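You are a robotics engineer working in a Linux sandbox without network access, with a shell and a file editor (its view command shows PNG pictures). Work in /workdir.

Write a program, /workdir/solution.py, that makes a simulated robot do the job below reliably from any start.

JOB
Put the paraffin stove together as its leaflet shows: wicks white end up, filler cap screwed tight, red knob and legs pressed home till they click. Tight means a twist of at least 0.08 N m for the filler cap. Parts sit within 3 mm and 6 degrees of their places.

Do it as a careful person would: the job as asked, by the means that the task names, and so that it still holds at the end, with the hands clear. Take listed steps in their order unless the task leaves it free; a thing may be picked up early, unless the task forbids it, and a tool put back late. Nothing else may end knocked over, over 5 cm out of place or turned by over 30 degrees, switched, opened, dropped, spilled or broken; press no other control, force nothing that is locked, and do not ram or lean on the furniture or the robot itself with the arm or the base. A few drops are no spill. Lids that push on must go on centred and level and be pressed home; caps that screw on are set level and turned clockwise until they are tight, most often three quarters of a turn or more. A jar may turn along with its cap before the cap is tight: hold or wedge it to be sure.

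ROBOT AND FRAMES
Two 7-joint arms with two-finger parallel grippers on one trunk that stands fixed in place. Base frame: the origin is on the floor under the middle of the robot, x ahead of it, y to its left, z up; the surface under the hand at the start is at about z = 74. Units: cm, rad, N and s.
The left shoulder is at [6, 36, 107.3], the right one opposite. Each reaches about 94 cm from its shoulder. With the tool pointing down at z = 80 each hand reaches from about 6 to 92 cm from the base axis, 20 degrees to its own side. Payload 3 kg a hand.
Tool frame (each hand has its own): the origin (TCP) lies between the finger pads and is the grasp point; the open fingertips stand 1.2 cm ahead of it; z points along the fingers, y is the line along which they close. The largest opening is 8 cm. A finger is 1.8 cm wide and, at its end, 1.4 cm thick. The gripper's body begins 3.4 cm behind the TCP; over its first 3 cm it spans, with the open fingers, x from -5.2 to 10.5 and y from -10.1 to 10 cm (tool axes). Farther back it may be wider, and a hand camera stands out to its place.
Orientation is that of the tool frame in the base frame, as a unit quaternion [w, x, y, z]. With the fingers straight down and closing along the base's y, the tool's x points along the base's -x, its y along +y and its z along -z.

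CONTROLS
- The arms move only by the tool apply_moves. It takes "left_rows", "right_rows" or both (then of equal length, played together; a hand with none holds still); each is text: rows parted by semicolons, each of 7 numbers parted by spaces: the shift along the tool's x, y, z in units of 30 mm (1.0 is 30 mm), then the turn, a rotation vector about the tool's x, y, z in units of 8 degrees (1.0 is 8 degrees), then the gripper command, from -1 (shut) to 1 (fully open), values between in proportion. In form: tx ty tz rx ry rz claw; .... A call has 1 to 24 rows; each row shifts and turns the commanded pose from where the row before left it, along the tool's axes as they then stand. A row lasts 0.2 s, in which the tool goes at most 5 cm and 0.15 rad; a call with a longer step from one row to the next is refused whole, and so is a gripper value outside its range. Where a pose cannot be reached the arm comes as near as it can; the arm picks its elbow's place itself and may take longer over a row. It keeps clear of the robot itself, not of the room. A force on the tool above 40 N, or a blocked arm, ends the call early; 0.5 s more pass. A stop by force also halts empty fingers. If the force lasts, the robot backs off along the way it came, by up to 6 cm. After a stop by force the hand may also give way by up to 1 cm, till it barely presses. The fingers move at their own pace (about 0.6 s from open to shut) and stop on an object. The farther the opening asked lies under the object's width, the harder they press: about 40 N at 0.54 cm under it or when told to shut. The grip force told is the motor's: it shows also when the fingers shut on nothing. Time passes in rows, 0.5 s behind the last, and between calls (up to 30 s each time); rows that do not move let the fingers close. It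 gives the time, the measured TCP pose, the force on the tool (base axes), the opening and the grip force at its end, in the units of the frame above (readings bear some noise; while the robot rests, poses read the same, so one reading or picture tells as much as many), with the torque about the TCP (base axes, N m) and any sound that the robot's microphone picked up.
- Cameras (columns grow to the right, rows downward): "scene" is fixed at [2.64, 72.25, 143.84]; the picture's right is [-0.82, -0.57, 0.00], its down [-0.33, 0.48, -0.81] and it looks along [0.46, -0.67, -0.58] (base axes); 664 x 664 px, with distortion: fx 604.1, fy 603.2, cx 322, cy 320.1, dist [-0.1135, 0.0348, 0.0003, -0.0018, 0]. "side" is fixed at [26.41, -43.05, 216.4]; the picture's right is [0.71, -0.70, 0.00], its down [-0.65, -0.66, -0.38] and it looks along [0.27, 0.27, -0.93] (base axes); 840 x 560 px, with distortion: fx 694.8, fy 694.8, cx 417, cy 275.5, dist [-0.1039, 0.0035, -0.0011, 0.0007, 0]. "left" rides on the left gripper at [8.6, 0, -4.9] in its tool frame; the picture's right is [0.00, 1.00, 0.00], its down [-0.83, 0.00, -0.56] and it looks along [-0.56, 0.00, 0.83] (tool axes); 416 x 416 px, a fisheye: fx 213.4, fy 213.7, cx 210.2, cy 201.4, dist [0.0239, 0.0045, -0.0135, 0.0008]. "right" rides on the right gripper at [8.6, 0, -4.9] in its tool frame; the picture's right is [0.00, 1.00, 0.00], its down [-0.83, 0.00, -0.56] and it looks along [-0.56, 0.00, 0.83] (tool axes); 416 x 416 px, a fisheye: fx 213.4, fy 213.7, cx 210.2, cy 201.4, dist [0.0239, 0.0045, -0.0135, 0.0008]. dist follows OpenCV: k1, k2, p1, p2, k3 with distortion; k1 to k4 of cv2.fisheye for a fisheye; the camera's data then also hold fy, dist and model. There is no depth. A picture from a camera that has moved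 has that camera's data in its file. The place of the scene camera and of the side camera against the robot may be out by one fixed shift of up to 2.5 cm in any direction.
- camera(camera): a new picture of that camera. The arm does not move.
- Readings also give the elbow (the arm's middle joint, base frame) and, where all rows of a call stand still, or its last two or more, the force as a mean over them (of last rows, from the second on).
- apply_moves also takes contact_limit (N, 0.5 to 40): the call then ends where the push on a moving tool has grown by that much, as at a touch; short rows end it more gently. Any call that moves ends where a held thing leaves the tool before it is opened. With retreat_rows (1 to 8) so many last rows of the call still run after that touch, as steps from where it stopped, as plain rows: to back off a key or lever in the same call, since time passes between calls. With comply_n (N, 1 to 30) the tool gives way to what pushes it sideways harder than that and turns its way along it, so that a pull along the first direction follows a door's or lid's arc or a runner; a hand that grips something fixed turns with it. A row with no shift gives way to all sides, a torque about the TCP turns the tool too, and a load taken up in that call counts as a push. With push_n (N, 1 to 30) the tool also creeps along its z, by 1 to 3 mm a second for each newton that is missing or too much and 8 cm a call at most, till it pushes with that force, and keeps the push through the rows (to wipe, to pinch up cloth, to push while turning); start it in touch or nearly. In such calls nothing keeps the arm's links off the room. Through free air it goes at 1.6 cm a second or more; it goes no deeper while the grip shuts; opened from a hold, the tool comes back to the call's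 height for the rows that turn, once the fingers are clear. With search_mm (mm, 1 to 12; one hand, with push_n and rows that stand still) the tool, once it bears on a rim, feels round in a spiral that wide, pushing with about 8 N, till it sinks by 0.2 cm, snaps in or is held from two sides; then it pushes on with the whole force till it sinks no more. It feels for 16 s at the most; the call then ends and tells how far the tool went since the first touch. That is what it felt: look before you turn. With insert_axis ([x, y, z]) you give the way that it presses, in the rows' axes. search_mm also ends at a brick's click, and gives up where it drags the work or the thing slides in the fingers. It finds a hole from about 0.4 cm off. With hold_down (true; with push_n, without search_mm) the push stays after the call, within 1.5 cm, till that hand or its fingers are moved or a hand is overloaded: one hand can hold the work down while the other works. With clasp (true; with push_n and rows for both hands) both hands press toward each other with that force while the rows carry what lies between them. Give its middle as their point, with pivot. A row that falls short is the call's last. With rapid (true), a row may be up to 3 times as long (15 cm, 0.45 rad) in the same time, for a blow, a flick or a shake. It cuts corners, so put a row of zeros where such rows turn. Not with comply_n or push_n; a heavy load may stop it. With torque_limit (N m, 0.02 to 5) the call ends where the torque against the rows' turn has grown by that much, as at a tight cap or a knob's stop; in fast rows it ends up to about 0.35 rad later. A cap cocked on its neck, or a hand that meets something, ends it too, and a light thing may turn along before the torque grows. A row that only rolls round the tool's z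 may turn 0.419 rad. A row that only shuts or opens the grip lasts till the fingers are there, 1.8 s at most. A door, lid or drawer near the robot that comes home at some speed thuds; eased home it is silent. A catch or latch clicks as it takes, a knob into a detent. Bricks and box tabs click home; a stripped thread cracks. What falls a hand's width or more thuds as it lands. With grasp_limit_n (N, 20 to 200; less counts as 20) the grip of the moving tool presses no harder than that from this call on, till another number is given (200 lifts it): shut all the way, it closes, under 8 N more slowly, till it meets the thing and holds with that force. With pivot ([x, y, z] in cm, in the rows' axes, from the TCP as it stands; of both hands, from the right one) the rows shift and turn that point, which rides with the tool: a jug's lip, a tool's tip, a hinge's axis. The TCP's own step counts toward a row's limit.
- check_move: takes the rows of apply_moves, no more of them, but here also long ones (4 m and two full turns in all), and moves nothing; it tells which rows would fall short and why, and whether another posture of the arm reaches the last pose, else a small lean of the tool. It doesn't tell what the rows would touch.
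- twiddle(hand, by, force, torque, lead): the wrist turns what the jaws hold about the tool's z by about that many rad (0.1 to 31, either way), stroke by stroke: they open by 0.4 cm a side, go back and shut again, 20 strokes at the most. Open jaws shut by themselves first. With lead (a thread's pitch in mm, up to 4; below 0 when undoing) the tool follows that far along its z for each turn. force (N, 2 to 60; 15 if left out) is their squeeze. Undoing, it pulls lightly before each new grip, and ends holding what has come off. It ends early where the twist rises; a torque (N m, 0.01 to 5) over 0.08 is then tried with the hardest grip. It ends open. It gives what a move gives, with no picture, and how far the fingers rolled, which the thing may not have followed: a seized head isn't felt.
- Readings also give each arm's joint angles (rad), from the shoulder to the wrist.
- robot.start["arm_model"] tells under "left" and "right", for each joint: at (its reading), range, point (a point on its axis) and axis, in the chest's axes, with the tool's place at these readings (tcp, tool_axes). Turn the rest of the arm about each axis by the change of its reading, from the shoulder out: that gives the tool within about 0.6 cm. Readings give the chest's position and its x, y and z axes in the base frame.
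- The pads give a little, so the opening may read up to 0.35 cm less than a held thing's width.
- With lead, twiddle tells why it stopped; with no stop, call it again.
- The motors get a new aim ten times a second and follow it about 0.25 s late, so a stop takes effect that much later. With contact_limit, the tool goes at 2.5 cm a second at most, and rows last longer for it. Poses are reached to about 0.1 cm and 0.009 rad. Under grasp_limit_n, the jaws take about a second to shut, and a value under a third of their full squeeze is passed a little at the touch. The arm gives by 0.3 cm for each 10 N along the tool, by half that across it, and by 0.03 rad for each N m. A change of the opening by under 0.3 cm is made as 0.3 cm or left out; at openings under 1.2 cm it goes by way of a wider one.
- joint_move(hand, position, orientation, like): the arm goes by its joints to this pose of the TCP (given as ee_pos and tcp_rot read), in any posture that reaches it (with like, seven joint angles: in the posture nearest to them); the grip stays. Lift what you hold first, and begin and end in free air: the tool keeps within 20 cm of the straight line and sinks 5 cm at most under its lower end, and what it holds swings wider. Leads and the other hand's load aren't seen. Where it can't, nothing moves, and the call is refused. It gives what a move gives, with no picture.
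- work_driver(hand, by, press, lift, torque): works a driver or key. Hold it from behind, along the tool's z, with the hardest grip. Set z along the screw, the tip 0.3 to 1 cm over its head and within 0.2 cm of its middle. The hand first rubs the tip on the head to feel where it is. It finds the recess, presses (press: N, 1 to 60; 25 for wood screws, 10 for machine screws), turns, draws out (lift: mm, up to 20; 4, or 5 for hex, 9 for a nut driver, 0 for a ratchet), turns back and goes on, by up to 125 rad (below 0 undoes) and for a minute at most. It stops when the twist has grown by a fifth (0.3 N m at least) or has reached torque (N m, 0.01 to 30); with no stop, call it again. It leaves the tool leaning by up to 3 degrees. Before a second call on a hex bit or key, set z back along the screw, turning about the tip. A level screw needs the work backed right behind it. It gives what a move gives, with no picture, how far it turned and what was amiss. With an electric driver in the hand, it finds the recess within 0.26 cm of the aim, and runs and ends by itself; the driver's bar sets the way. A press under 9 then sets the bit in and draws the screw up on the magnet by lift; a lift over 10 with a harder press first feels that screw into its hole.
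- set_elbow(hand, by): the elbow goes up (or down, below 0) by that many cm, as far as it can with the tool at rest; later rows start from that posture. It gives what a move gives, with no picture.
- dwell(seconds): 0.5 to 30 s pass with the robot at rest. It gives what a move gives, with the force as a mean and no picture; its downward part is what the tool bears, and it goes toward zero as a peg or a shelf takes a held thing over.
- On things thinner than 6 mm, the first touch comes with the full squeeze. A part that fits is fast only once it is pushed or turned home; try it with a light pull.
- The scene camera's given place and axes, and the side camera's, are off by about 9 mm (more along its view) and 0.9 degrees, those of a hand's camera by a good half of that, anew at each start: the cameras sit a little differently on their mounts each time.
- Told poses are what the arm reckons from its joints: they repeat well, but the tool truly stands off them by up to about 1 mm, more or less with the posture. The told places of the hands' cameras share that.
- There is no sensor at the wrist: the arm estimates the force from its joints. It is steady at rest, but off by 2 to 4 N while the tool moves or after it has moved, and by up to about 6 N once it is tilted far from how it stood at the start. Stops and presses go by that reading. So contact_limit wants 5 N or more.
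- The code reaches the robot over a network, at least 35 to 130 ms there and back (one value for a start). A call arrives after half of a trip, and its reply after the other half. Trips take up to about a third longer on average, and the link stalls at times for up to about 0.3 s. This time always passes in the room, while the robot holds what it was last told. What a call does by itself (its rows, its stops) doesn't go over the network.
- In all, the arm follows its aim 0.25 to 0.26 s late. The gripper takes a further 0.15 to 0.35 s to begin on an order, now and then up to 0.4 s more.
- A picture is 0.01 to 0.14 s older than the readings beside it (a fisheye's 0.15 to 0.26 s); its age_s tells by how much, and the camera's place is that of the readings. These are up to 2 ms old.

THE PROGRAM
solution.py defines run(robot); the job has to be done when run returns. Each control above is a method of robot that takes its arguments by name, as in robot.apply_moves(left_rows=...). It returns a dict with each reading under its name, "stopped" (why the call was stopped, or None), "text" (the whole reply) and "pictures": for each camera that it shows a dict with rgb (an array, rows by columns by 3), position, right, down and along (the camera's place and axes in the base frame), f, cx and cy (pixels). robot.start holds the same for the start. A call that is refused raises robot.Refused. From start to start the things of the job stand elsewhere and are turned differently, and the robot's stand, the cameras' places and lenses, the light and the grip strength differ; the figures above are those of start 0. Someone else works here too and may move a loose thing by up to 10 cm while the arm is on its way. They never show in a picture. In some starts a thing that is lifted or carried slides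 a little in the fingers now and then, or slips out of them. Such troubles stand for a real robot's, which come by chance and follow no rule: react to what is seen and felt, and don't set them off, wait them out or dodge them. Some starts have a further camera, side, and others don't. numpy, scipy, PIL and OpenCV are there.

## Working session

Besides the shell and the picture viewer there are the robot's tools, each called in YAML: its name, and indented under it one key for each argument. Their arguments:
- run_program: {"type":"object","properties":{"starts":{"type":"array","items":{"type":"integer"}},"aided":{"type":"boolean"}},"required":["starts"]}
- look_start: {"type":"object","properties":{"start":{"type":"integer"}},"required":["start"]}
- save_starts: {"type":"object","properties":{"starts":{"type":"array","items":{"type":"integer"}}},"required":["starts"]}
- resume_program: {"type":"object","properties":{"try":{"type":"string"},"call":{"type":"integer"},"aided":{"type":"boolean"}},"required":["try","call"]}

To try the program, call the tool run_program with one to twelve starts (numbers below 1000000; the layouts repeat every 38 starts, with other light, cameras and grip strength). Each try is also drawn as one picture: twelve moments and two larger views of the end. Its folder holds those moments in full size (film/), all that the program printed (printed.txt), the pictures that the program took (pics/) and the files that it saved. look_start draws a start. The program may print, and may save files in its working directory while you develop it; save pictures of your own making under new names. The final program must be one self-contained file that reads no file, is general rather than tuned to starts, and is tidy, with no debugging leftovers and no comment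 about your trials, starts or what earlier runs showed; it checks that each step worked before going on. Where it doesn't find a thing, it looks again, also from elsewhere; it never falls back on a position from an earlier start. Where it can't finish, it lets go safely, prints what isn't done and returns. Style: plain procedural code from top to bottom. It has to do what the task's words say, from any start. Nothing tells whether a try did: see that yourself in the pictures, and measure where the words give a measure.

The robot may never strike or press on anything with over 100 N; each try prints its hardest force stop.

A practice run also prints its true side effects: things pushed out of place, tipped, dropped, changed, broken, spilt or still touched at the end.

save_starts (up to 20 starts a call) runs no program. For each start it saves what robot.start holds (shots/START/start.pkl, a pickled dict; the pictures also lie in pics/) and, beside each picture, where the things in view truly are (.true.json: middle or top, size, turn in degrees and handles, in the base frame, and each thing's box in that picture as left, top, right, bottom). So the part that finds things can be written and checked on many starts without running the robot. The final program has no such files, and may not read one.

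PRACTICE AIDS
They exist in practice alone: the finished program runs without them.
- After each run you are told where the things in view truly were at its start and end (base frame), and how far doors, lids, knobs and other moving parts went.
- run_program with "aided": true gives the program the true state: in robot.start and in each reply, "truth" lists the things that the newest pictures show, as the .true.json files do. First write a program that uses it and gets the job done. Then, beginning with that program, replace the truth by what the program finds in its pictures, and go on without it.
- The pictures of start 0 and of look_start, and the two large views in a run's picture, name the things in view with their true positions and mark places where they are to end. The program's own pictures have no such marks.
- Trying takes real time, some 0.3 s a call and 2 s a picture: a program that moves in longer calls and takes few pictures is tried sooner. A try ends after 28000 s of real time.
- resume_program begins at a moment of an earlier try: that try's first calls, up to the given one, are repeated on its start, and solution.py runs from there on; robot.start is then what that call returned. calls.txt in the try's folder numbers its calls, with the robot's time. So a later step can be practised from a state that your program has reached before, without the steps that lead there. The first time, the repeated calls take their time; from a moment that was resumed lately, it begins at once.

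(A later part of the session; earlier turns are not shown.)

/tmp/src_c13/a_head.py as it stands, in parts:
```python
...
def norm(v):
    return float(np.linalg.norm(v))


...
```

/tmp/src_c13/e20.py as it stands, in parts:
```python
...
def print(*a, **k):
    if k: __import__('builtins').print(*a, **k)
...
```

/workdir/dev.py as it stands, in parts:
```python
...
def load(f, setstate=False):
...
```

run_program:
  starts: [2091,2092,2093,2094,2095,2096,2097,2098,2099,2100,2101,2102]

```text
start 2091: the program ran to its end; ended at 1173 s after 567 calls; force stops 0; side effects: none; picture: runs/066_start2091/film.png
truly, at the start (base frame, cm): stove tank middle [60.2, -2.7, 79.1], turned -91.0 degrees; wick middle [51.0, -20.1, 77.5], turned -91.0 degrees; wick middle [51.0, -24.1, 77.5], turned -91.0 degrees; wick middle [50.9, -28.1, 77.5], turned -91.0 degrees; wick middle [50.9, -32.1, 77.5], turned -91.0 degrees; wick middle [56.0, -20.1, 77.5], turned -91.0 degrees; wick middle [56.0, -24.1, 77.5], turned -91.0 degrees; wick middle [55.9, -28.1, 77.5], turned -91.0 degrees; heat shield middle [75.8, -41.6, 79.8], turned 112.0 degrees; wick middle [55.9, -32.1, 77.5], turned -91.0 degrees; inner flame sleeve middle [57.8, -39.2, 79.5], turned -105.0 degrees; outer flame sleeve middle [82.3, -0.9, 79.0], turned 158.0 degrees; pan support middle [68.5, 26.2, 76.6], turned -91.0 degrees; stove leg middle [52.0, 30.9, 81.5], turned -91.0 degrees; stove leg middle [51.9, 25.4, 81.5], turned -91.0 degrees; filler cap middle [49.0, 20.1, 76.1], turned -180.0 degrees
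truly, at the end (base frame, cm): stove tank middle [60.2, -2.7, 79.1], turned -91.0 degrees; wick middle [58.7, 0.9, 83.9], turned -112.0 degrees; wick middle [56.6, -1.2, 83.9], turned -73.0 degrees; wick middle [56.5, -4.1, 83.9], turned -74.0 degrees; wick middle [58.7, -6.3, 83.9], turned -47.0 degrees; wick middle [61.7, 0.9, 83.9], turned -72.0 degrees; wick middle [63.8, -1.2, 83.9], turned -59.0 degrees; wick middle [63.8, -4.2, 83.9], turned -58.0 degrees; heat shield middle [60.2, -2.7, 86.3], turned 136.0 degrees; wick middle [61.6, -6.3, 83.9], turned -125.0 degrees; inner flame sleeve middle [60.3, -2.6, 85.9], turned -71.0 degrees; outer flame sleeve middle [60.2, -2.7, 85.7], turned 179.0 degrees; pan support middle [60.1, -2.7, 93.0], turned -91.0 degrees; stove leg middle [51.0, -2.6, 86.7], turned -52.0 degrees; stove leg middle [64.9, 5.2, 86.7], turned -139.0 degrees; filler cap middle [53.5, -10.4, 81.3], turned 152.0 degrees
The stove is put together.

start 2092: the program ran to its end; ended at 1480 s after 697 calls; force stops 0; side effects: none; picture: runs/066_start2092/film.png
truly, at the start (base frame, cm): stove tank middle [60.4, 6.3, 79.1], turned -90.0 degrees; wick middle [51.5, -11.3, 77.5], turned -90.0 degrees; wick middle [51.6, -15.3, 77.5], turned -90.0 degrees; wick middle [51.6, -19.3, 77.5], turned -90.0 degrees; wick middle [51.6, -23.3, 77.5], turned -90.0 degrees; wick middle [56.5, -11.3, 77.5], turned -90.0 degrees; wick middle [56.6, -15.3, 77.5], turned -90.0 degrees; wick middle [56.6, -19.3, 77.5], turned -90.0 degrees; heat shield middle [75.7, -33.7, 79.8], turned -55.0 degrees; wick middle [56.6, -23.3, 77.5], turned -90.0 degrees; inner flame sleeve middle [53.2, -41.9, 76.8], turned -174.0 degrees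; outer flame sleeve middle [80.4, -3.1, 79.3], turned -9.0 degrees; pan support middle [66.0, 46.0, 76.6], turned -80.0 degrees; stove leg middle [51.7, 39.7, 81.5], turned -90.0 degrees; stove leg middle [51.7, 34.2, 81.5], turned -90.0 degrees; filler cap middle [53.9, 25.4, 76.1], turned -70.0 degrees
truly, at the end (base frame, cm): stove tank middle [60.4, 6.2, 79.1], turned -90.0 degrees; wick middle [58.9, 9.8, 83.9], turned -127.0 degrees; wick middle [56.8, 7.7, 83.9], turned -74.0 degrees; wick middle [56.8, 4.7, 83.9], turned -80.0 degrees; wick middle [58.9, 2.6, 83.9], turned -28.0 degrees; wick middle [61.9, 9.8, 83.9], turned -84.0 degrees; wick middle [64.0, 7.7, 83.9], turned -70.0 degrees; wick middle [64.0, 4.7, 83.9], turned -66.0 degrees; heat shield middle [60.4, 6.2, 86.3], turned -29.0 degrees; wick middle [62.0, 2.6, 83.9], turned -74.0 degrees; inner flame sleeve middle [60.5, 6.2, 85.9], turned 171.0 degrees; outer flame sleeve middle [60.5, 6.2, 85.7], turned -26.0 degrees; pan support middle [60.4, 6.2, 92.9], turned -90.0 degrees; stove leg middle [51.2, 6.1, 86.7], turned -51.0 degrees; stove leg middle [65.0, 14.2, 86.7], turned -144.0 degrees; filler cap middle [53.9, -1.7, 81.3], turned -79.0 degrees
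Trying again: the filler cap is not where it was
The stove is put together.

start 2093: the program ran to its end; ended at 1178 s after 570 calls; force stops 0; side effects: none; picture: runs/066_start2093/film.png
truly, at the start (base frame, cm): stove tank middle [61.5, -0.5, 79.1], turned -86.0 degrees; wick middle [53.8, -18.6, 77.5], turned -86.0 degrees; wick middle [54.2, -22.6, 77.5], turned -86.0 degrees; wick middle [54.5, -26.6, 77.5], turned -86.0 degrees; wick middle [54.8, -30.6, 77.5], turned -86.0 degrees; wick middle [58.8, -18.3, 77.5], turned -86.0 degrees; wick middle [59.1, -22.2, 77.5], turned -86.0 degrees; wick middle [59.4, -26.2, 77.5], turned -86.0 degrees; heat shield middle [71.8, -38.7, 80.0], turned 4.0 degrees; wick middle [59.8, -30.2, 77.5], turned -86.0 degrees; inner flame sleeve middle [53.0, -39.0, 79.5], turned -15.0 degrees; outer flame sleeve middle [76.3, -17.9, 79.3], turned -86.0 degrees; pan support middle [75.7, 32.3, 76.6], turned -97.0 degrees; stove leg middle [50.4, 32.2, 81.5], turned -86.0 degrees; stove leg middle [50.8, 26.8, 81.5], turned -86.0 degrees; filler cap middle [49.7, 21.8, 76.1], turned 65.0 degrees
truly, at the end (base frame, cm): stove tank middle [61.5, -0.5, 79.1], turned -86.0 degrees; wick middle [59.7, 3.0, 83.9], turned -108.0 degrees; wick middle [57.8, 0.7, 83.9], turned -54.0 degrees; wick middle [58.0, -2.2, 83.9], turned -62.0 degrees; wick middle [60.2, -4.2, 83.9], turned 22.0 degrees; wick middle [62.6, 3.2, 83.9], turned -67.0 degrees; wick middle [64.9, 1.3, 83.9], turned -49.0 degrees; wick middle [65.1, -1.7, 83.9], turned -95.0 degrees; heat shield middle [61.5, -0.5, 86.3], turned 37.0 degrees; wick middle [63.2, -4.0, 83.9], turned -14.0 degrees; inner flame sleeve middle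 [61.5, -0.5, 85.9], turned 13.0 degrees; outer flame sleeve middle [61.5, -0.5, 85.7], turned -68.0 degrees; pan support middle [61.5, -0.5, 92.9], turned -86.0 degrees; stove leg middle [52.3, -1.2, 86.7], turned -51.0 degrees; stove leg middle [65.4, 7.8, 86.7], turned -135.0 degrees; filler cap middle [55.5, -8.8, 81.4], turned 44.0 degrees
The stove is put together.

start 2094: the program ran to its end; ended at 1413 s after 650 calls; force stops 0; side effects: none; picture: runs/066_start2094/film.png
truly, at the start (base frame, cm): stove tank middle [59.1, -3.8, 79.1], turned -91.0 degrees; wick middle [49.9, -21.1, 77.5], turned -91.0 degrees; wick middle [49.8, -25.1, 77.5], turned -91.0 degrees; wick middle [49.8, -29.1, 77.5], turned -91.0 degrees; wick middle [49.7, -33.1, 77.5], turned -91.0 degrees; wick middle [54.9, -21.2, 77.5], turned -91.0 degrees; wick middle [54.8, -25.2, 77.5], turned -91.0 degrees; wick middle [54.8, -29.2, 77.5], turned -91.0 degrees; heat shield middle [76.9, -44.1, 79.6], turned -166.0 degrees; wick middle [54.7, -33.2, 77.5], turned -91.0 degrees; inner flame sleeve middle [50.8, -45.2, 79.5], turned -85.0 degrees; outer flame sleeve middle [72.4, -22.5, 79.3], turned -91.0 degrees; pan support middle [65.4, 22.6, 76.6], turned 84.0 degrees; stove leg middle [51.1, 29.9, 81.5], turned -91.0 degrees; stove leg middle [51.1, 24.4, 81.5], turned -91.0 degrees; filler cap middle [47.2, 13.3, 76.1], turned -103.0 degrees
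truly, at the end (base frame, cm): stove tank middle [59.2, -3.8, 79.1], turned -91.0 degrees; wick middle [57.7, -0.2, 83.9], turned -119.0 degrees; wick middle [55.6, -2.2, 83.9], turned -99.0 degrees; wick middle [55.5, -5.3, 83.9], turned -69.0 degrees; wick middle [57.6, -7.4, 83.9], turned 4.0 degrees; wick middle [60.7, -0.2, 83.9], turned -73.0 degrees; wick middle [62.8, -2.4, 83.9], turned -63.0 degrees; wick middle [62.7, -5.3, 83.9], turned -69.0 degrees; heat shield middle [59.1, -3.8, 86.3], turned -143.0 degrees; wick middle [60.6, -7.5, 83.9], turned -61.0 degrees; inner flame sleeve middle [59.2, -3.8, 85.9], turned -38.0 degrees; outer flame sleeve middle [59.2, -3.8, 85.7], turned -74.0 degrees; pan support middle [59.2, -3.8, 92.9], turned 29.0 degrees; stove leg middle [50.0, -3.6, 86.7], turned -52.0 degrees; stove leg middle [63.9, 4.1, 86.7], turned -143.0 degrees; filler cap middle [52.5, -11.5, 81.4], turned -110.0 degrees
The stove is put together.

start 2095: the program ran to its end; ended at 1366 s after 635 calls; force stops 0; side effects: none; picture: runs/066_start2095/film.png
truly, at the start (base frame, cm): stove tank middle [69.4, -0.6, 79.1], turned 176.0 degrees; wick middle [46.7, -17.0, 77.5], turned -95.0 degrees; wick middle [46.3, -21.0, 77.5], turned -95.0 degrees; wick middle [46.0, -25.0, 77.5], turned -95.0 degrees; wick middle [45.6, -29.0, 77.5], turned -95.0 degrees; wick middle [51.7, -17.5, 77.5], turned -95.0 degrees; wick middle [51.3, -21.5, 77.5], turned -95.0 degrees; wick middle [50.9, -25.5, 77.5], turned -95.0 degrees; heat shield middle [64.3, -42.2, 80.0], turned 22.0 degrees; wick middle [50.6, -29.5, 77.5], turned -95.0 degrees; inner flame sleeve middle [49.7, -36.2, 79.5], turned -113.0 degrees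; outer flame sleeve middle [64.0, -23.0, 79.3], turned 22.0 degrees; pan support middle [76.1, 30.6, 76.6], turned 52.0 degrees; stove leg middle [52.0, 33.7, 81.5], turned -95.0 degrees; stove leg middle [51.5, 28.2, 81.5], turned -95.0 degrees; filler cap middle [53.1, 24.0, 76.1], turned -85.0 degrees
truly, at the end (base frame, cm): stove tank middle [69.3, -0.6, 79.1], turned 176.0 degrees; wick middle [73.0, 0.7, 83.9], turned -68.0 degrees; wick middle [72.8, -2.3, 83.9], turned -89.0 degrees; wick middle [70.6, -4.3, 83.9], turned -83.0 degrees; wick middle [67.6, -4.1, 83.9], turned -40.0 degrees; wick middle [71.1, 2.9, 83.9], turned -100.0 degrees; wick middle [68.1, 3.1, 83.9], turned -95.0 degrees; wick middle [65.8, 1.1, 83.9], turned -61.0 degrees; heat shield middle [69.3, -0.6, 86.3], turned 50.0 degrees; wick middle [65.7, -1.8, 83.9], turned -65.0 degrees; inner flame sleeve middle [69.3, -0.6, 85.9], turned -52.0 degrees; outer flame sleeve middle [69.4, -0.6, 85.7], turned 34.0 degrees; pan support middle [69.3, -0.6, 92.9], turned 56.0 degrees; stove leg middle [77.0, -5.7, 86.7], turned -44.0 degrees; stove leg middle [69.9, 8.6, 86.7], turned -120.0 degrees; filler cap middle [62.0, 6.5, 81.4], turned -106.0 degrees
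The stove is put together.

start 2096: the program ran to its end; ended at 1626 s after 744 calls; force stops 0; side effects: none; picture: runs/066_start2096/film.png
truly, at the start (base frame, cm): stove tank middle [51.5, 4.4, 79.1], turned -92.0 degrees; wick middle [42.0, -12.8, 77.5], turned -92.0 degrees; wick middle [41.8, -16.8, 77.5], turned -92.0 degrees; wick middle [41.7, -20.8, 77.5], turned -92.0 degrees; wick middle [41.6, -24.8, 77.5], turned -92.0 degrees; wick middle [47.0, -13.0, 77.5], turned -92.0 degrees; wick middle [46.8, -17.0, 77.5], turned -92.0 degrees; wick middle [46.7, -21.0, 77.5], turned -92.0 degrees; heat shield middle [68.3, -32.4, 79.9], turned 5.0 degrees; wick middle [46.6, -25.0, 77.5], turned -92.0 degrees; inner flame sleeve middle [44.3, -45.2, 76.8], turned -176.0 degrees; outer flame sleeve middle [70.7, -7.2, 79.3], turned 87.0 degrees; pan support middle [63.1, 33.8, 76.6], turned -138.0 degrees; stove leg middle [44.1, 38.1, 81.5], turned -92.0 degrees; stove leg middle [43.9, 32.6, 81.5], turned -92.0 degrees; filler cap middle [41.6, 28.6, 76.1], turned -72.0 degrees
truly, at the end (base frame, cm): stove tank middle [51.5, 4.4, 79.1], turned -92.0 degrees; wick middle [50.1, 8.1, 83.9], turned 18.0 degrees; wick middle [48.0, 6.0, 83.9], turned -77.0 degrees; wick middle [47.8, 3.0, 83.9], turned -70.0 degrees; wick middle [49.9, 0.8, 83.9], turned -27.0 degrees; wick middle [53.1, 8.0, 83.9], turned -78.0 degrees; wick middle [55.2, 5.8, 83.9], turned -78.0 degrees; wick middle [55.1, 2.8, 83.9], turned -72.0 degrees; heat shield middle [51.5, 4.4, 86.3], turned 30.0 degrees; wick middle [52.9, 0.7, 83.9], turned -81.0 degrees; inner flame sleeve middle [51.5, 4.3, 85.9], turned -92.0 degrees; outer flame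 sleeve middle [51.6, 4.4, 85.7], turned 93.0 degrees; pan support middle [51.5, 4.4, 92.9], turned -92.0 degrees; stove leg middle [42.3, 4.7, 86.7], turned -69.0 degrees; stove leg middle [56.4, 12.2, 86.7], turned -148.0 degrees; filler cap middle [44.7, -3.2, 81.4], turned -133.0 degrees
Trying again: the filler cap is not where it was
Trying again: the leg has slipped out of the fingers
Trying again: stopped in row 7 (left hand): the held thing left the tool; the commanded pose is now the measured one
The stove is put together.

start 2097: the program ran to its end; ended at 1335 s after 609 calls; force stops 0; side effects: none; picture: runs/066_start2097/film.png
truly, at the start (base frame, cm): stove tank middle [52.4, 16.5, 79.1], turned -92.0 degrees; wick middle [42.8, -0.7, 77.5], turned -92.0 degrees; wick middle [42.7, -4.7, 77.5], turned -92.0 degrees; wick middle [42.5, -8.7, 77.5], turned -92.0 degrees; wick middle [42.4, -12.7, 77.5], turned -92.0 degrees; wick middle [47.8, -0.8, 77.5], turned -92.0 degrees; wick middle [47.7, -4.8, 77.5], turned -92.0 degrees; wick middle [47.5, -8.8, 77.5], turned -92.0 degrees; heat shield middle [62.9, -24.1, 80.0], turned -44.0 degrees; wick middle [47.4, -12.8, 77.5], turned -92.0 degrees; inner flame sleeve middle [47.4, -25.7, 79.5], turned 93.0 degrees; outer flame sleeve middle [62.4, -3.3, 79.3], turned 172.0 degrees; pan support middle [63.7, 53.1, 76.6], turned -159.0 degrees; stove leg middle [45.0, 50.3, 81.5], turned -92.0 degrees; stove leg middle [44.8, 44.8, 81.5], turned -92.0 degrees; filler cap middle [44.2, 32.0, 76.1], turned -28.0 degrees
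truly, at the end (base frame, cm): stove tank middle [52.4, 16.5, 79.1], turned -92.0 degrees; wick middle [51.0, 20.1, 83.9], turned -48.0 degrees; wick middle [48.9, 18.1, 83.9], turned -102.0 degrees; wick middle [48.7, 15.1, 83.9], turned -52.0 degrees; wick middle [50.8, 12.9, 83.9], turned -31.0 degrees; wick middle [54.0, 20.0, 83.9], turned -37.0 degrees; wick middle [56.1, 17.9, 83.9], turned -56.0 degrees; wick middle [55.9, 14.9, 83.9], turned -61.0 degrees; heat shield middle [52.4, 16.4, 86.3], turned -19.0 degrees; wick middle [53.8, 12.8, 83.9], turned -85.0 degrees; inner flame sleeve middle [52.5, 16.4, 85.9], turned 145.0 degrees; outer flame sleeve middle [52.4, 16.5, 85.7], turned -173.0 degrees; pan support middle [52.4, 16.5, 92.9], turned 148.0 degrees; stove leg middle [43.2, 16.8, 86.7], turned -50.0 degrees; stove leg middle [57.3, 24.3, 86.7], turned -145.0 degrees; filler cap middle [45.6, 8.9, 81.4], turned -69.0 degrees
The stove is put together.

start 2098: the program ran to its end; ended at 1406 s after 668 calls; force stops 0; side effects: none; picture: runs/066_start2098/film.png
truly, at the start (base frame, cm): stove tank middle [54.7, -1.9, 79.1], turned -91.0 degrees; wick middle [45.3, -19.2, 77.5], turned -91.0 degrees; wick middle [45.2, -23.2, 77.5], turned -91.0 degrees; wick middle [45.2, -27.2, 77.5], turned -91.0 degrees; wick middle [45.1, -31.2, 77.5], turned -91.0 degrees; wick middle [50.3, -19.4, 77.5], turned -91.0 degrees; wick middle [50.2, -23.4, 77.5], turned -91.0 degrees; wick middle [50.2, -27.3, 77.5], turned -91.0 degrees; heat shield middle [63.2, -37.0, 80.0], turned -17.0 degrees; wick middle [50.1, -31.3, 77.5], turned -91.0 degrees; inner flame sleeve middle [42.1, -37.7, 79.5], turned -158.0 degrees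; outer flame sleeve middle [76.2, -5.2, 79.1], turned -20.0 degrees; pan support middle [64.1, 38.2, 76.6], turned -146.0 degrees; stove leg middle [46.9, 31.7, 81.5], turned -91.0 degrees; stove leg middle [46.8, 26.2, 81.5], turned -91.0 degrees; filler cap middle [43.4, 14.8, 76.1], turned 41.0 degrees
truly, at the end (base frame, cm): stove tank middle [54.7, -2.0, 79.1], turned -91.0 degrees; wick middle [53.2, 1.7, 83.9], turned -7.0 degrees; wick middle [51.1, -0.4, 83.9], turned -56.0 degrees; wick middle [51.0, -3.4, 83.9], turned -78.0 degrees; wick middle [53.1, -5.6, 83.9], turned 31.0 degrees; wick middle [56.2, 1.6, 83.9], turned -81.0 degrees; wick middle [58.4, -0.5, 83.9], turned -71.0 degrees; wick middle [58.2, -3.5, 83.9], turned -111.0 degrees; heat shield middle [54.6, -2.0, 86.3], turned 14.0 degrees; wick middle [56.1, -5.6, 83.9], turned -4.0 degrees; inner flame sleeve middle [54.7, -2.0, 85.9], turned -123.0 degrees; outer flame sleeve middle [54.7, -1.9, 85.7], turned -42.0 degrees; pan support middle [54.7, -2.0, 92.9], turned 149.0 degrees; stove leg middle [45.5, -1.8, 86.7], turned -47.0 degrees; stove leg middle [59.4, 5.9, 86.7], turned -143.0 degrees; filler cap middle [48.0, -9.7, 81.4], turned 6.0 degrees
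Trying again: stopped in row 7 (left hand): the held thing left the tool; the commanded pose is now the measured one
The stove is put together.

start 2099: the program ran to its end; ended at 1251 s after 596 calls; force stops 0; side effects: none; picture: runs/066_start2099/film.png
truly, at the start (base frame, cm): stove tank middle [67.5, 12.5, 79.1], turned -92.0 degrees; wick middle [57.9, -4.7, 77.5], turned -92.0 degrees; wick middle [57.8, -8.7, 77.5], turned -92.0 degrees; wick middle [57.6, -12.7, 77.5], turned -92.0 degrees; wick middle [57.5, -16.7, 77.5], turned -92.0 degrees; wick middle [62.9, -4.9, 77.5], turned -92.0 degrees; wick middle [62.8, -8.9, 77.5], turned -92.0 degrees; wick middle [62.6, -12.9, 77.5], turned -92.0 degrees; heat shield middle [82.5, -22.9, 80.0], turned 68.0 degrees; wick middle [62.5, -16.9, 77.5], turned -92.0 degrees; inner flame sleeve middle [64.4, -37.2, 76.8], turned -6.0 degrees; outer flame sleeve middle [80.4, -6.5, 79.3], turned -92.0 degrees; pan support middle [85.5, 40.7, 76.6], turned -30.0 degrees; stove leg middle [60.2, 46.2, 81.5], turned -92.0 degrees; stove leg middle [60.0, 40.7, 81.5], turned -92.0 degrees; filler cap middle [58.1, 29.4, 76.1], turned -107.0 degrees
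truly, at the end (base frame, cm): stove tank middle [67.5, 12.4, 79.1], turned -92.0 degrees; wick middle [66.2, 16.1, 83.9], turned -65.0 degrees; wick middle [64.0, 14.1, 83.9], turned -107.0 degrees; wick middle [63.9, 11.1, 83.9], turned -77.0 degrees; wick middle [69.2, 16.0, 83.9], turned -77.0 degrees; wick middle [71.2, 13.8, 83.9], turned -58.0 degrees; wick middle [71.1, 10.8, 83.9], turned -73.0 degrees; heat shield middle [67.5, 12.4, 86.3], turned 86.0 degrees; wick middle [68.9, 8.8, 83.9], turned -82.0 degrees; inner flame sleeve middle [67.6, 12.4, 85.9], turned -22.0 degrees; outer flame sleeve middle [67.6, 12.4, 85.7], turned -89.0 degrees; pan support middle [67.5, 12.4, 92.9], turned -92.0 degrees; stove leg middle [58.4, 12.8, 86.7], turned -46.0 degrees; stove leg middle [72.5, 20.2, 86.7], turned -146.0 degrees; filler cap middle [60.7, 4.9, 81.4], turned -163.0 degrees; stove leg middle [71.8, 4.3, 86.7], turned -135.0 degrees
Trying again: the leg has slipped out of the fingers
The stove is put together.

start 2100: the program ran to its end; ended at 1353 s after 640 calls; force stops 0; side effects: none; picture: runs/066_start2100/film.png
truly, at the start (base frame, cm): stove tank middle [67.1, 1.1, 79.1], turned 79.0 degrees; wick middle [46.4, -21.9, 77.5], turned -88.0 degrees; wick middle [46.5, -25.9, 77.5], turned -88.0 degrees; wick middle [46.7, -29.9, 77.5], turned -88.0 degrees; wick middle [46.8, -33.9, 77.5], turned -88.0 degrees; wick middle [51.4, -21.7, 77.5], turned -88.0 degrees; wick middle [51.5, -25.7, 77.5], turned -88.0 degrees; wick middle [51.7, -29.7, 77.5], turned -88.0 degrees; heat shield middle [71.6, -44.4, 79.7], turned -133.0 degrees; wick middle [51.8, -33.7, 77.5], turned -88.0 degrees; inner flame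 sleeve middle [54.7, -41.2, 79.5], turned -43.0 degrees; outer flame sleeve middle [58.9, -20.8, 79.3], turned 2.0 degrees; pan support middle [63.6, 33.5, 76.6], turned 140.0 degrees; stove leg middle [45.3, 29.1, 81.5], turned -88.0 degrees; stove leg middle [45.5, 23.6, 81.5], turned -88.0 degrees; filler cap middle [44.7, 42.3, 74.9], turned 32.0 degrees
truly, at the end (base frame, cm): stove tank middle [67.1, 1.1, 79.1], turned 79.0 degrees; wick middle [69.3, 4.3, 83.9], turned -100.0 degrees; wick middle [71.0, 1.9, 83.9], turned -50.0 degrees; wick middle [70.4, -1.1, 83.9], turned -83.0 degrees; wick middle [67.9, -2.8, 83.9], turned -150.0 degrees; wick middle [66.3, 4.9, 83.9], turned 27.0 degrees; wick middle [63.9, 3.2, 83.9], turned -40.0 degrees; wick middle [63.3, 0.3, 83.9], turned -64.0 degrees; heat shield middle [67.1, 1.0, 86.3], turned -113.0 degrees; wick middle [64.9, -2.2, 83.9], turned -21.0 degrees; inner flame sleeve middle [67.2, 1.0, 85.9], turned -1.0 degrees; outer flame sleeve middle [67.1, 1.1, 85.7], turned 9.0 degrees; pan support middle [67.1, 1.1, 92.9], turned 79.0 degrees; stove leg middle [76.2, -0.6, 86.7], turned -6.0 degrees; stove leg middle [64.1, 9.8, 86.7], turned -98.0 degrees; filler cap middle [75.0, 7.5, 81.3], turned -42.0 degrees
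Trying again: the heat shield is not where it was
The stove is put together.

start 2101: the program ran to its end; ended at 1256 s after 604 calls; force stops 0; side effects: none; picture: runs/066_start2101/film.png
truly, at the start (base frame, cm): stove tank middle [54.5, 9.8, 79.1], turned -91.0 degrees; wick middle [45.1, -7.5, 77.5], turned -91.0 degrees; wick middle [45.0, -11.5, 77.5], turned -91.0 degrees; wick middle [44.9, -15.5, 77.5], turned -91.0 degrees; wick middle [44.9, -19.5, 77.5], turned -91.0 degrees; wick middle [50.1, -7.6, 77.5], turned -91.0 degrees; wick middle [50.0, -11.6, 77.5], turned -91.0 degrees; wick middle [49.9, -15.6, 77.5], turned -91.0 degrees; heat shield middle [56.7, -32.3, 80.0], turned -91.0 degrees; wick middle [49.9, -19.6, 77.5], turned -91.0 degrees; inner flame sleeve middle [40.8, -39.4, 76.8], turned 177.0 degrees; outer flame sleeve middle [64.0, -12.8, 79.3], turned 160.0 degrees; pan support middle [72.0, 41.3, 76.6], turned 76.0 degrees; stove leg middle [46.7, 43.5, 81.5], turned -91.0 degrees; stove leg middle [46.6, 38.0, 81.5], turned -91.0 degrees; filler cap middle [44.0, 32.2, 76.1], turned -71.0 degrees
truly, at the end (base frame, cm): stove tank middle [54.5, 9.7, 79.1], turned -91.0 degrees; wick middle [53.1, 13.4, 83.9], turned 8.0 degrees; wick middle [51.0, 11.3, 83.9], turned -100.0 degrees; wick middle [56.1, 13.3, 83.9], turned -109.0 degrees; wick middle [58.1, 11.2, 83.9], turned -45.0 degrees; wick middle [58.1, 8.2, 83.9], turned -60.0 degrees; heat shield middle [54.5, 9.7, 86.3], turned -50.0 degrees; wick middle [55.9, 6.1, 83.9], turned -86.0 degrees; inner flame sleeve middle [54.6, 9.7, 85.9], turned 178.0 degrees; outer flame sleeve middle [54.6, 9.7, 85.7], turned 172.0 degrees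; pan support middle [54.5, 9.7, 92.9], turned 29.0 degrees; stove leg middle [45.3, 9.9, 86.7], turned -51.0 degrees; stove leg middle [59.3, 17.6, 86.7], turned -148.0 degrees; filler cap middle [47.8, 2.1, 81.4], turned -107.0 degrees; stove leg middle [59.0, 1.7, 86.7], turned -130.0 degrees; red knob middle [48.1, 17.7, 81.8], turned -84.0 degrees
The stove is put together.

start 2102: the program ran to its end; ended at 1339 s after 643 calls; force stops 0; side effects: none; picture: runs/066_start2102/film.png
truly, at the start (base frame, cm): stove tank middle [51.3, 5.2, 79.1], turned -88.0 degrees; wick middle [42.9, -12.6, 77.5], turned -88.0 degrees; wick middle [43.0, -16.6, 77.5], turned -88.0 degrees; wick middle [43.1, -20.6, 77.5], turned -88.0 degrees; wick middle [43.3, -24.6, 77.5], turned -88.0 degrees; wick middle [47.9, -12.5, 77.5], turned -88.0 degrees; wick middle [48.0, -16.5, 77.5], turned -88.0 degrees; wick middle [48.1, -20.5, 77.5], turned -88.0 degrees; heat shield middle [66.0, -37.7, 79.8], turned 40.0 degrees; wick middle [48.3, -24.5, 77.5], turned -88.0 degrees; inner flame sleeve middle [48.3, -43.5, 76.8], turned 3.0 degrees; outer flame sleeve middle [72.5, 7.9, 79.1], turned 15.0 degrees; pan support middle [55.5, 45.9, 76.6], turned 3.0 degrees; stove leg middle [41.7, 38.4, 81.5], turned -88.0 degrees; stove leg middle [41.9, 32.9, 81.5], turned -88.0 degrees; filler cap middle [39.7, 27.7, 76.1], turned -88.0 degrees
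truly, at the end (base frame, cm): stove tank middle [51.3, 5.2, 79.1], turned -88.0 degrees; wick middle [49.7, 8.7, 83.9], turned 15.0 degrees; wick middle [47.7, 6.6, 83.9], turned -74.0 degrees; wick middle [47.8, 3.6, 83.9], turned -73.0 degrees; wick middle [49.9, 1.5, 83.9], turned -21.0 degrees; wick middle [52.7, 8.8, 83.9], turned -69.0 degrees; wick middle [54.9, 6.8, 83.9], turned -71.0 degrees; wick middle [54.9, 3.7, 83.9], turned -65.0 degrees; heat shield middle [51.3, 5.2, 86.3], turned 74.0 degrees; wick middle [52.9, 1.6, 83.9], turned -73.0 degrees; inner flame sleeve middle [51.4, 5.1, 85.9], turned 31.0 degrees; outer flame sleeve middle [51.3, 5.2, 85.7], turned 9.0 degrees; pan support middle [51.3, 5.2, 92.9], turned -88.0 degrees; stove leg middle [42.1, 4.9, 86.7], turned -43.0 degrees; stove leg middle [55.7, 13.3, 86.7], turned -147.0 degrees; filler cap middle [45.0, -2.8, 81.4], turned -112.0 degrees
Trying again: the outer sleeve is not where it was
The stove is put together.
```

```bash
cd /workdir; cmp solution.py /tmp/final_066.py && echo same; cmp solution.py runs/066_start2091/solution.py && echo same as run; ls resume.txt 2>/dev/null; cat /tmp/m.py; python3 - <<'EOF'
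import cv2, glob, numpy as np
ims=[]
for s in range(2091,2103):
    f=sorted(glob.glob('/workdir/runs/066_start%d/film/*.png'%s))[-1]
    im=cv2.imread(f); print(s, im.shape, f.split('/')[-1])
EOF
```

```text
same
same as run
import cv2, numpy as np, sys
d=sys.argv[1]; ns=sys.argv[2:]
import glob
ims=[]
for n in ns:
    f=glob.glob('/workdir/runs/%s/pics/%03d_*.png'%(d,int(n)))[0]
    im=cv2.imread(f)[:340,40:376].copy(); cv2.putText(im,f.split('/')[-1],(4,14),0,0.5,(0,255,255),1); ims.append(im)
while len(ims)%4: ims.append(ims[0]*0)
cv2.imwrite('/workdir/pics/v.png',np.vstack([np.hstack(ims[i:i+4]) for i in range(0,len(ims),4)]))
2091 (400, 640, 3) 11_1173s.png
2092 (400, 640, 3) 11_1480s.png
2093 (400, 640, 3) 11_1178s.png
2094 (400, 640, 3) 11_1413s.png
2095 (400, 640, 3) 11_1366s.png
2096 (400, 640, 3) 11_1626s.png
2097 (400, 640, 3) 11_1335s.png
2098 (400, 640, 3) 11_1406s.png
2099 (400, 640, 3) 11_1251s.png
2100 (400, 640, 3) 11_1353s.png
2101 (400, 640, 3) 11_1256s.png
2102 (400, 640, 3) 11_1339s.png
```

```bash
cd /workdir; cat > /tmp/ends.py <<'EOF'
import cv2, glob, sys, os, json, numpy as np
run=sys.argv[1]; ims=[]
for d in sorted(glob.glob('/workdir/runs/%s_start*'%run)):
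    fs=sorted(glob.glob(d+'/pics/*.png'), key=lambda f:int(os.path.basename(f).split('_')[0]))
    for f in fs[-1:]:
        im=cv2.imread(f); cv2.putText(im, d.split('start')[1]+' '+os.path.basename(f)[:-4], (4,14), 0, 0.5, (0,255,255), 1); ims.append(im)
while len(ims)%4: ims.append(np.zeros_like(ims[0]))
cv2.imwrite('/workdir/pics/v.png', np.vstack([np.hstack(ims[i:i+4]) for i in range(0,len(ims),4)]))
EOF
python3 /tmp/ends.py 066
```

```text
(no output)
```

View /workdir/pics/v.png

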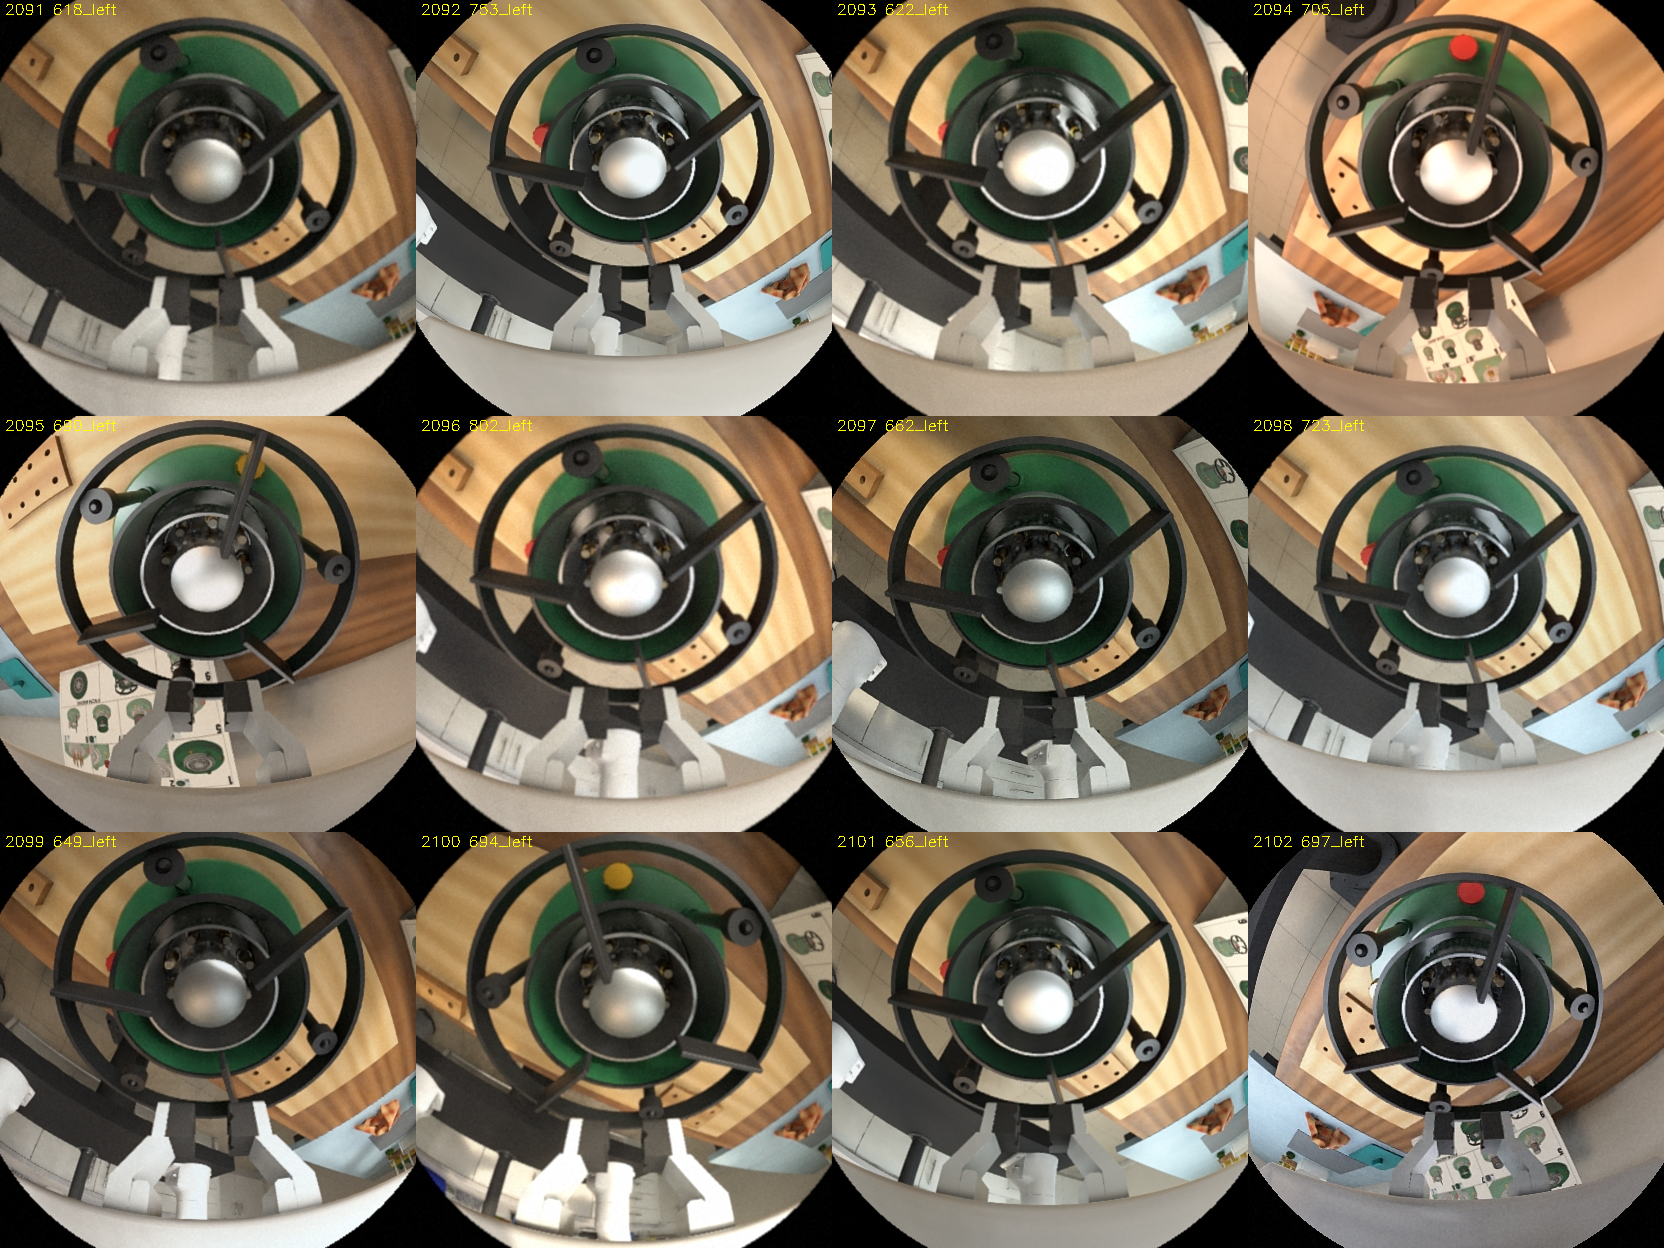

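```bash
cd /workdir; cat > /tmp/wk.py <<'EOF'
import cv2, glob, sys, os, json, numpy as np
from scipy.spatial.transform import Rotation
run=sys.argv[1]; ims=[]
C=np.array([[0,1,0],[-0.8271,0,-0.562],[-0.562,0,0.8271]]).T
for d in sorted(glob.glob('/workdir/runs/%s_start*'%run)):
    fs=sorted(glob.glob(d+'/pics/*.png'), key=lambda f:int(os.path.basename(f).split('_')[0]))
    P=[]
    for f in fs:
        if 'left' not in f.split('/')[-1] and 'right' not in f.split('/')[-1]: continue
        j=json.load(open(f[:-4]+'.json')); R=np.array([j['right'],j['down'],j['along']]).T@C.T
        P.append((f,np.array(j['position'])-R@[8.6,0,-4.9]))
    mid=P[-1][1]
    good=[f for f,p in P if np.linalg.norm((p-mid)[:2])<6.5 and abs(p[2]-92.2)<0.3]
    f=good[-1]; im=cv2.imread(f)[:300,33:383]; im=cv2.resize(im,None,fx=1.3,fy=1.3,interpolation=cv2.INTER_CUBIC)
    cv2.putText(im, d.split('start')[1]+' '+os.path.basename(f)[:-4], (4,14), 0, 0.5, (0,255,255), 1); ims.append(im)
while len(ims)%4: ims.append(np.zeros_like(ims[0]))
cv2.imwrite('/workdir/pics/v.png', np.vstack([np.hstack(ims[i:i+4]) for i in range(0,len(ims),4)]))
EOF
python3 /tmp/wk.py 066
```

```text
(no output)
```

View /workdir/pics/v.png

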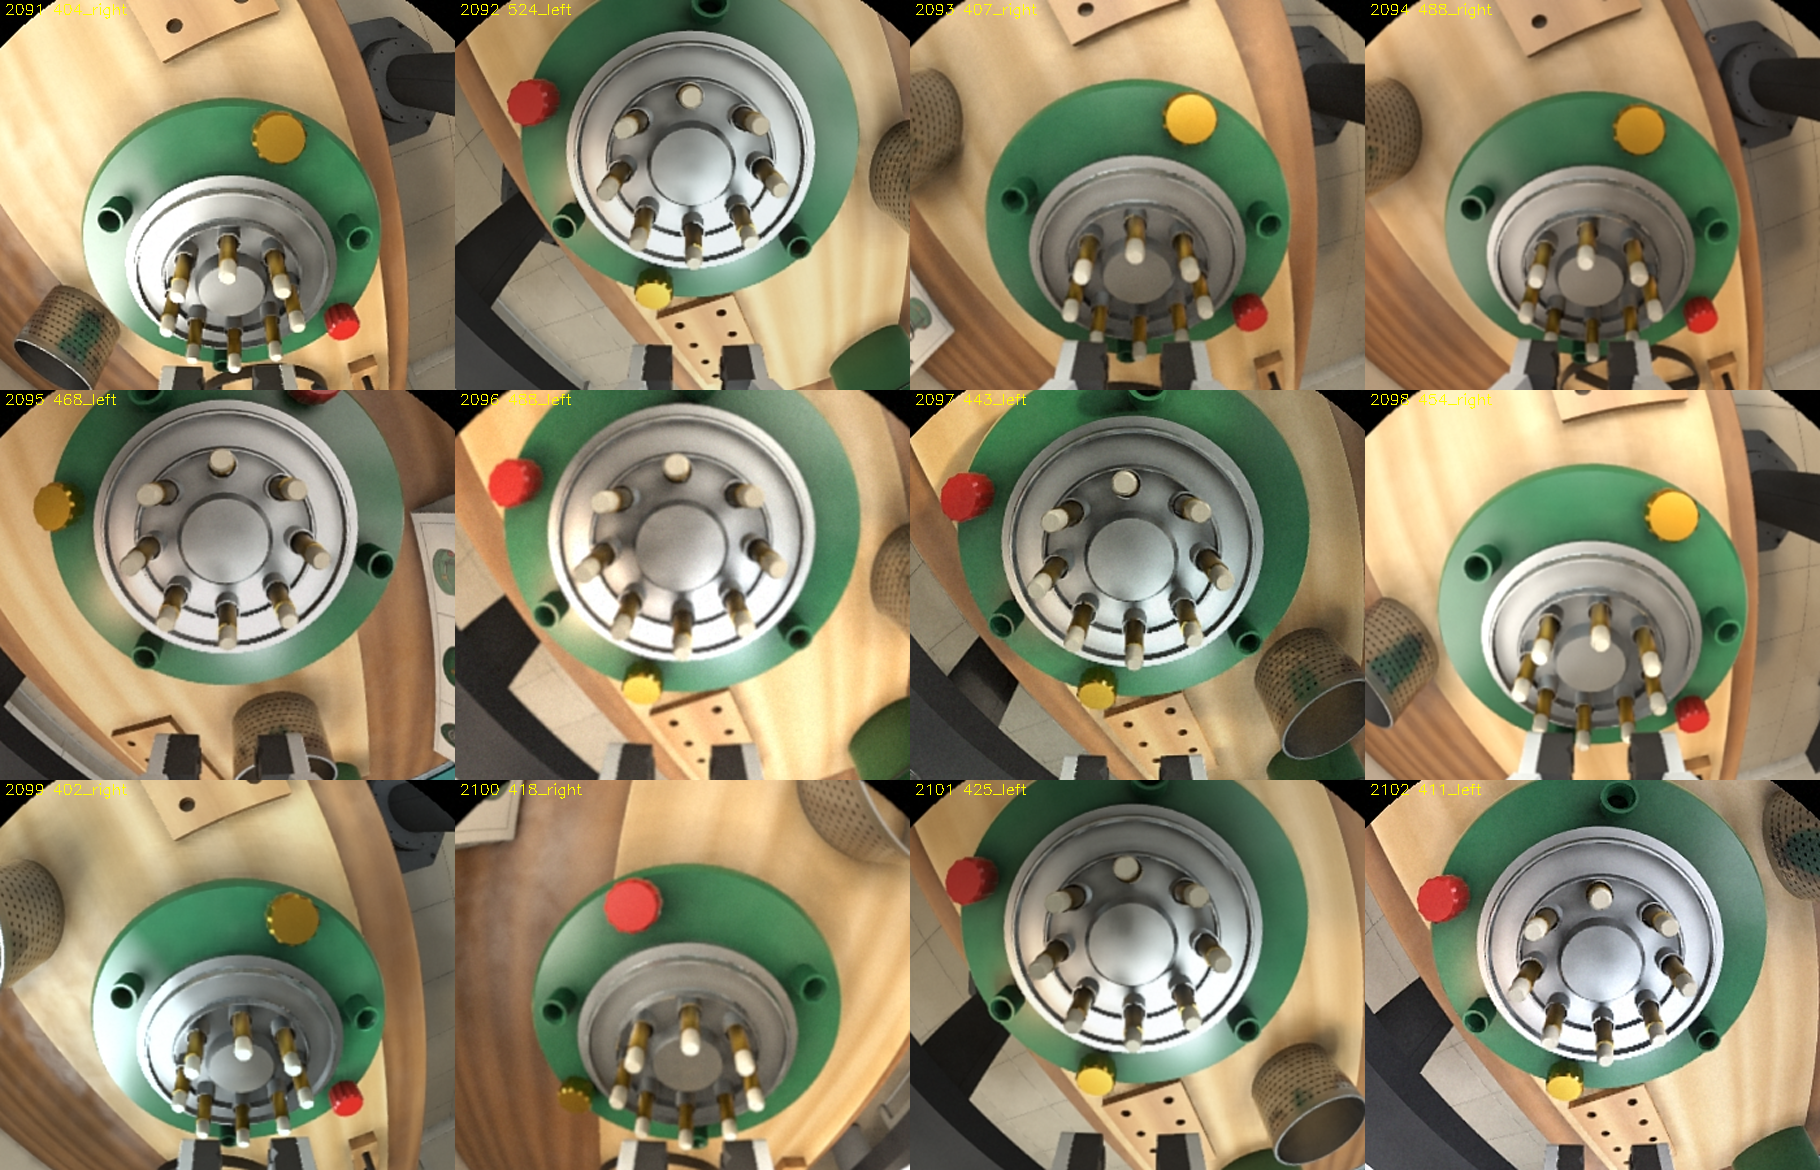

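```bash
cd /workdir; cat > /tmp/re.py <<'EOF'
import cv2, glob, sys, os, json, numpy as np
rows=[]
for name in sys.argv[1:]:
    d='/workdir/runs/'+name
    fs=[f for f in sorted(glob.glob(d+'/pics/*.png'), key=lambda f:int(os.path.basename(f).split('_')[0])) if 'left' in os.path.basename(f) or 'right' in os.path.basename(f)]
    E=np.array([json.load(open(f[:-4]+'.json'))['position'] for f in fs])
    sv=np.abs(E[:,2]-106)<0.15
    starts=[k for k in range(1,len(fs)-3) if sv[k] and sv[k+1] and not sv[k-1] and not sv[k-2]]
    print(name,[os.path.basename(fs[k]) for k in starts])
    first=starts[0]
    for k in starts[1:]:
        # the same survey view before and after, on both sides of the table
        row=[]
        for j in (first,k,first+5,k+5):
            im=cv2.imread(fs[j])[20:330,30:386].copy(); cv2.putText(im,name[-4:]+' '+os.path.basename(fs[j])[:-4],(4,14),0,0.5,(0,255,255),1); row.append(im)
        rows.append(np.hstack(row))
for n in range(0,len(rows),4): cv2.imwrite('/workdir/pics/r%d.png'%(n//4),np.vstack(rows[n:n+4]))
EOF
python3 /tmp/re.py 066_start2092 066_start2096 066_start2098 066_start2099 066_start2100 066_start2102 2>&1 | tail -12
```

```text
    from .fromnumeric import any
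    from . import _methods, overrides
    import pickle
    import re
  File "/tmp/re.py", line 1, in <module>
    import cv2, glob, sys, os, json, numpy as np
    magic_check = re.compile('([*?[])')
AttributeError: module 're' has no attribute 'compile' (consider renaming '/tmp/re.py' since it has the same name as the standard library module named 're' and prevents importing that standard library module)
```

```bash
cd /workdir; mv /tmp/re.py /tmp/retry.py; rm -rf /tmp/__pycache__; python3 /tmp/retry.py 066_start2092 066_start2096 066_start2098 066_start2099 066_start2100 066_start2102 2>&1 | tail -12
```

```text
066_start2092 ['037_right.png', '115_right.png']
066_start2096 ['037_right.png']
066_start2098 ['039_right.png', '670_right.png']
066_start2099 ['047_right.png']
066_start2100 ['514_right.png']
066_start2102 ['488_right.png']
```

View /workdir/pics/r0.png

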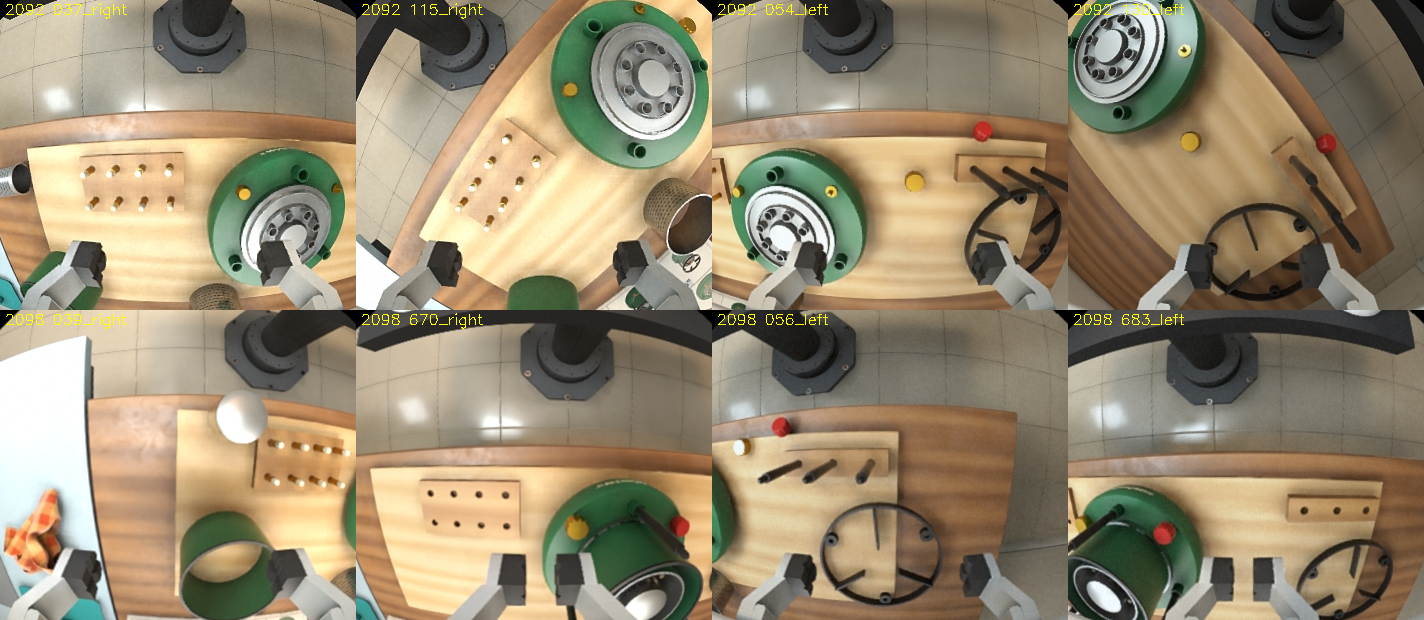

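```bash
cd /workdir; cat > /tmp/retry.py <<'EOF'
import cv2, glob, sys, os, json, numpy as np
rows=[]
for name in sys.argv[1:]:
    d='/workdir/runs/'+name
    fs=[f for f in sorted(glob.glob(d+'/pics/*.png'), key=lambda f:int(os.path.basename(f).split('_')[0])) if 'left' in os.path.basename(f) or 'right' in os.path.basename(f)]
    E=np.array([json.load(open(f[:-4]+'.json'))['position'] for f in fs])
    R=['right' in os.path.basename(f) for f in fs]
    sv=np.abs(E[:,2]-106)<3
    starts=[k for k in range(3,len(fs)-10) if R[k:k+10]==[True]*5+[False]*5 and sv[k:k+10].sum()>=8 and abs(E[k+2,1]-E[k+7,1])>70]
    print(name,[os.path.basename(fs[k]) for k in starts])
    for k in starts[1:]:
        row=[]
        for j in (k-7,k-6,k-5,k+1,k+6):
            im=cv2.imread(fs[j])[10:330,30:386].copy(); cv2.putText(im,name[-4:]+' '+os.path.basename(fs[j])[:-4],(4,14),0,0.5,(0,255,255),1); row.append(im)
        rows.append(np.hstack(row))
for n in range(0,len(rows),4): cv2.imwrite('/workdir/pics/r%d.png'%(n//4),np.vstack(rows[n:n+4]))
EOF
python3 /tmp/retry.py 066_start2096 066_start2098 066_start2099 066_start2100 066_start2102 2>&1 | tail -12
```

```text
066_start2096 ['037_right.png', '107_right.png', '748_right.png']
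066_start2098 ['037_right.png', '670_right.png']
066_start2099 ['037_right.png']
066_start2100 ['037_right.png', '514_right.png']
066_start2102 ['037_right.png', '488_right.png']
```

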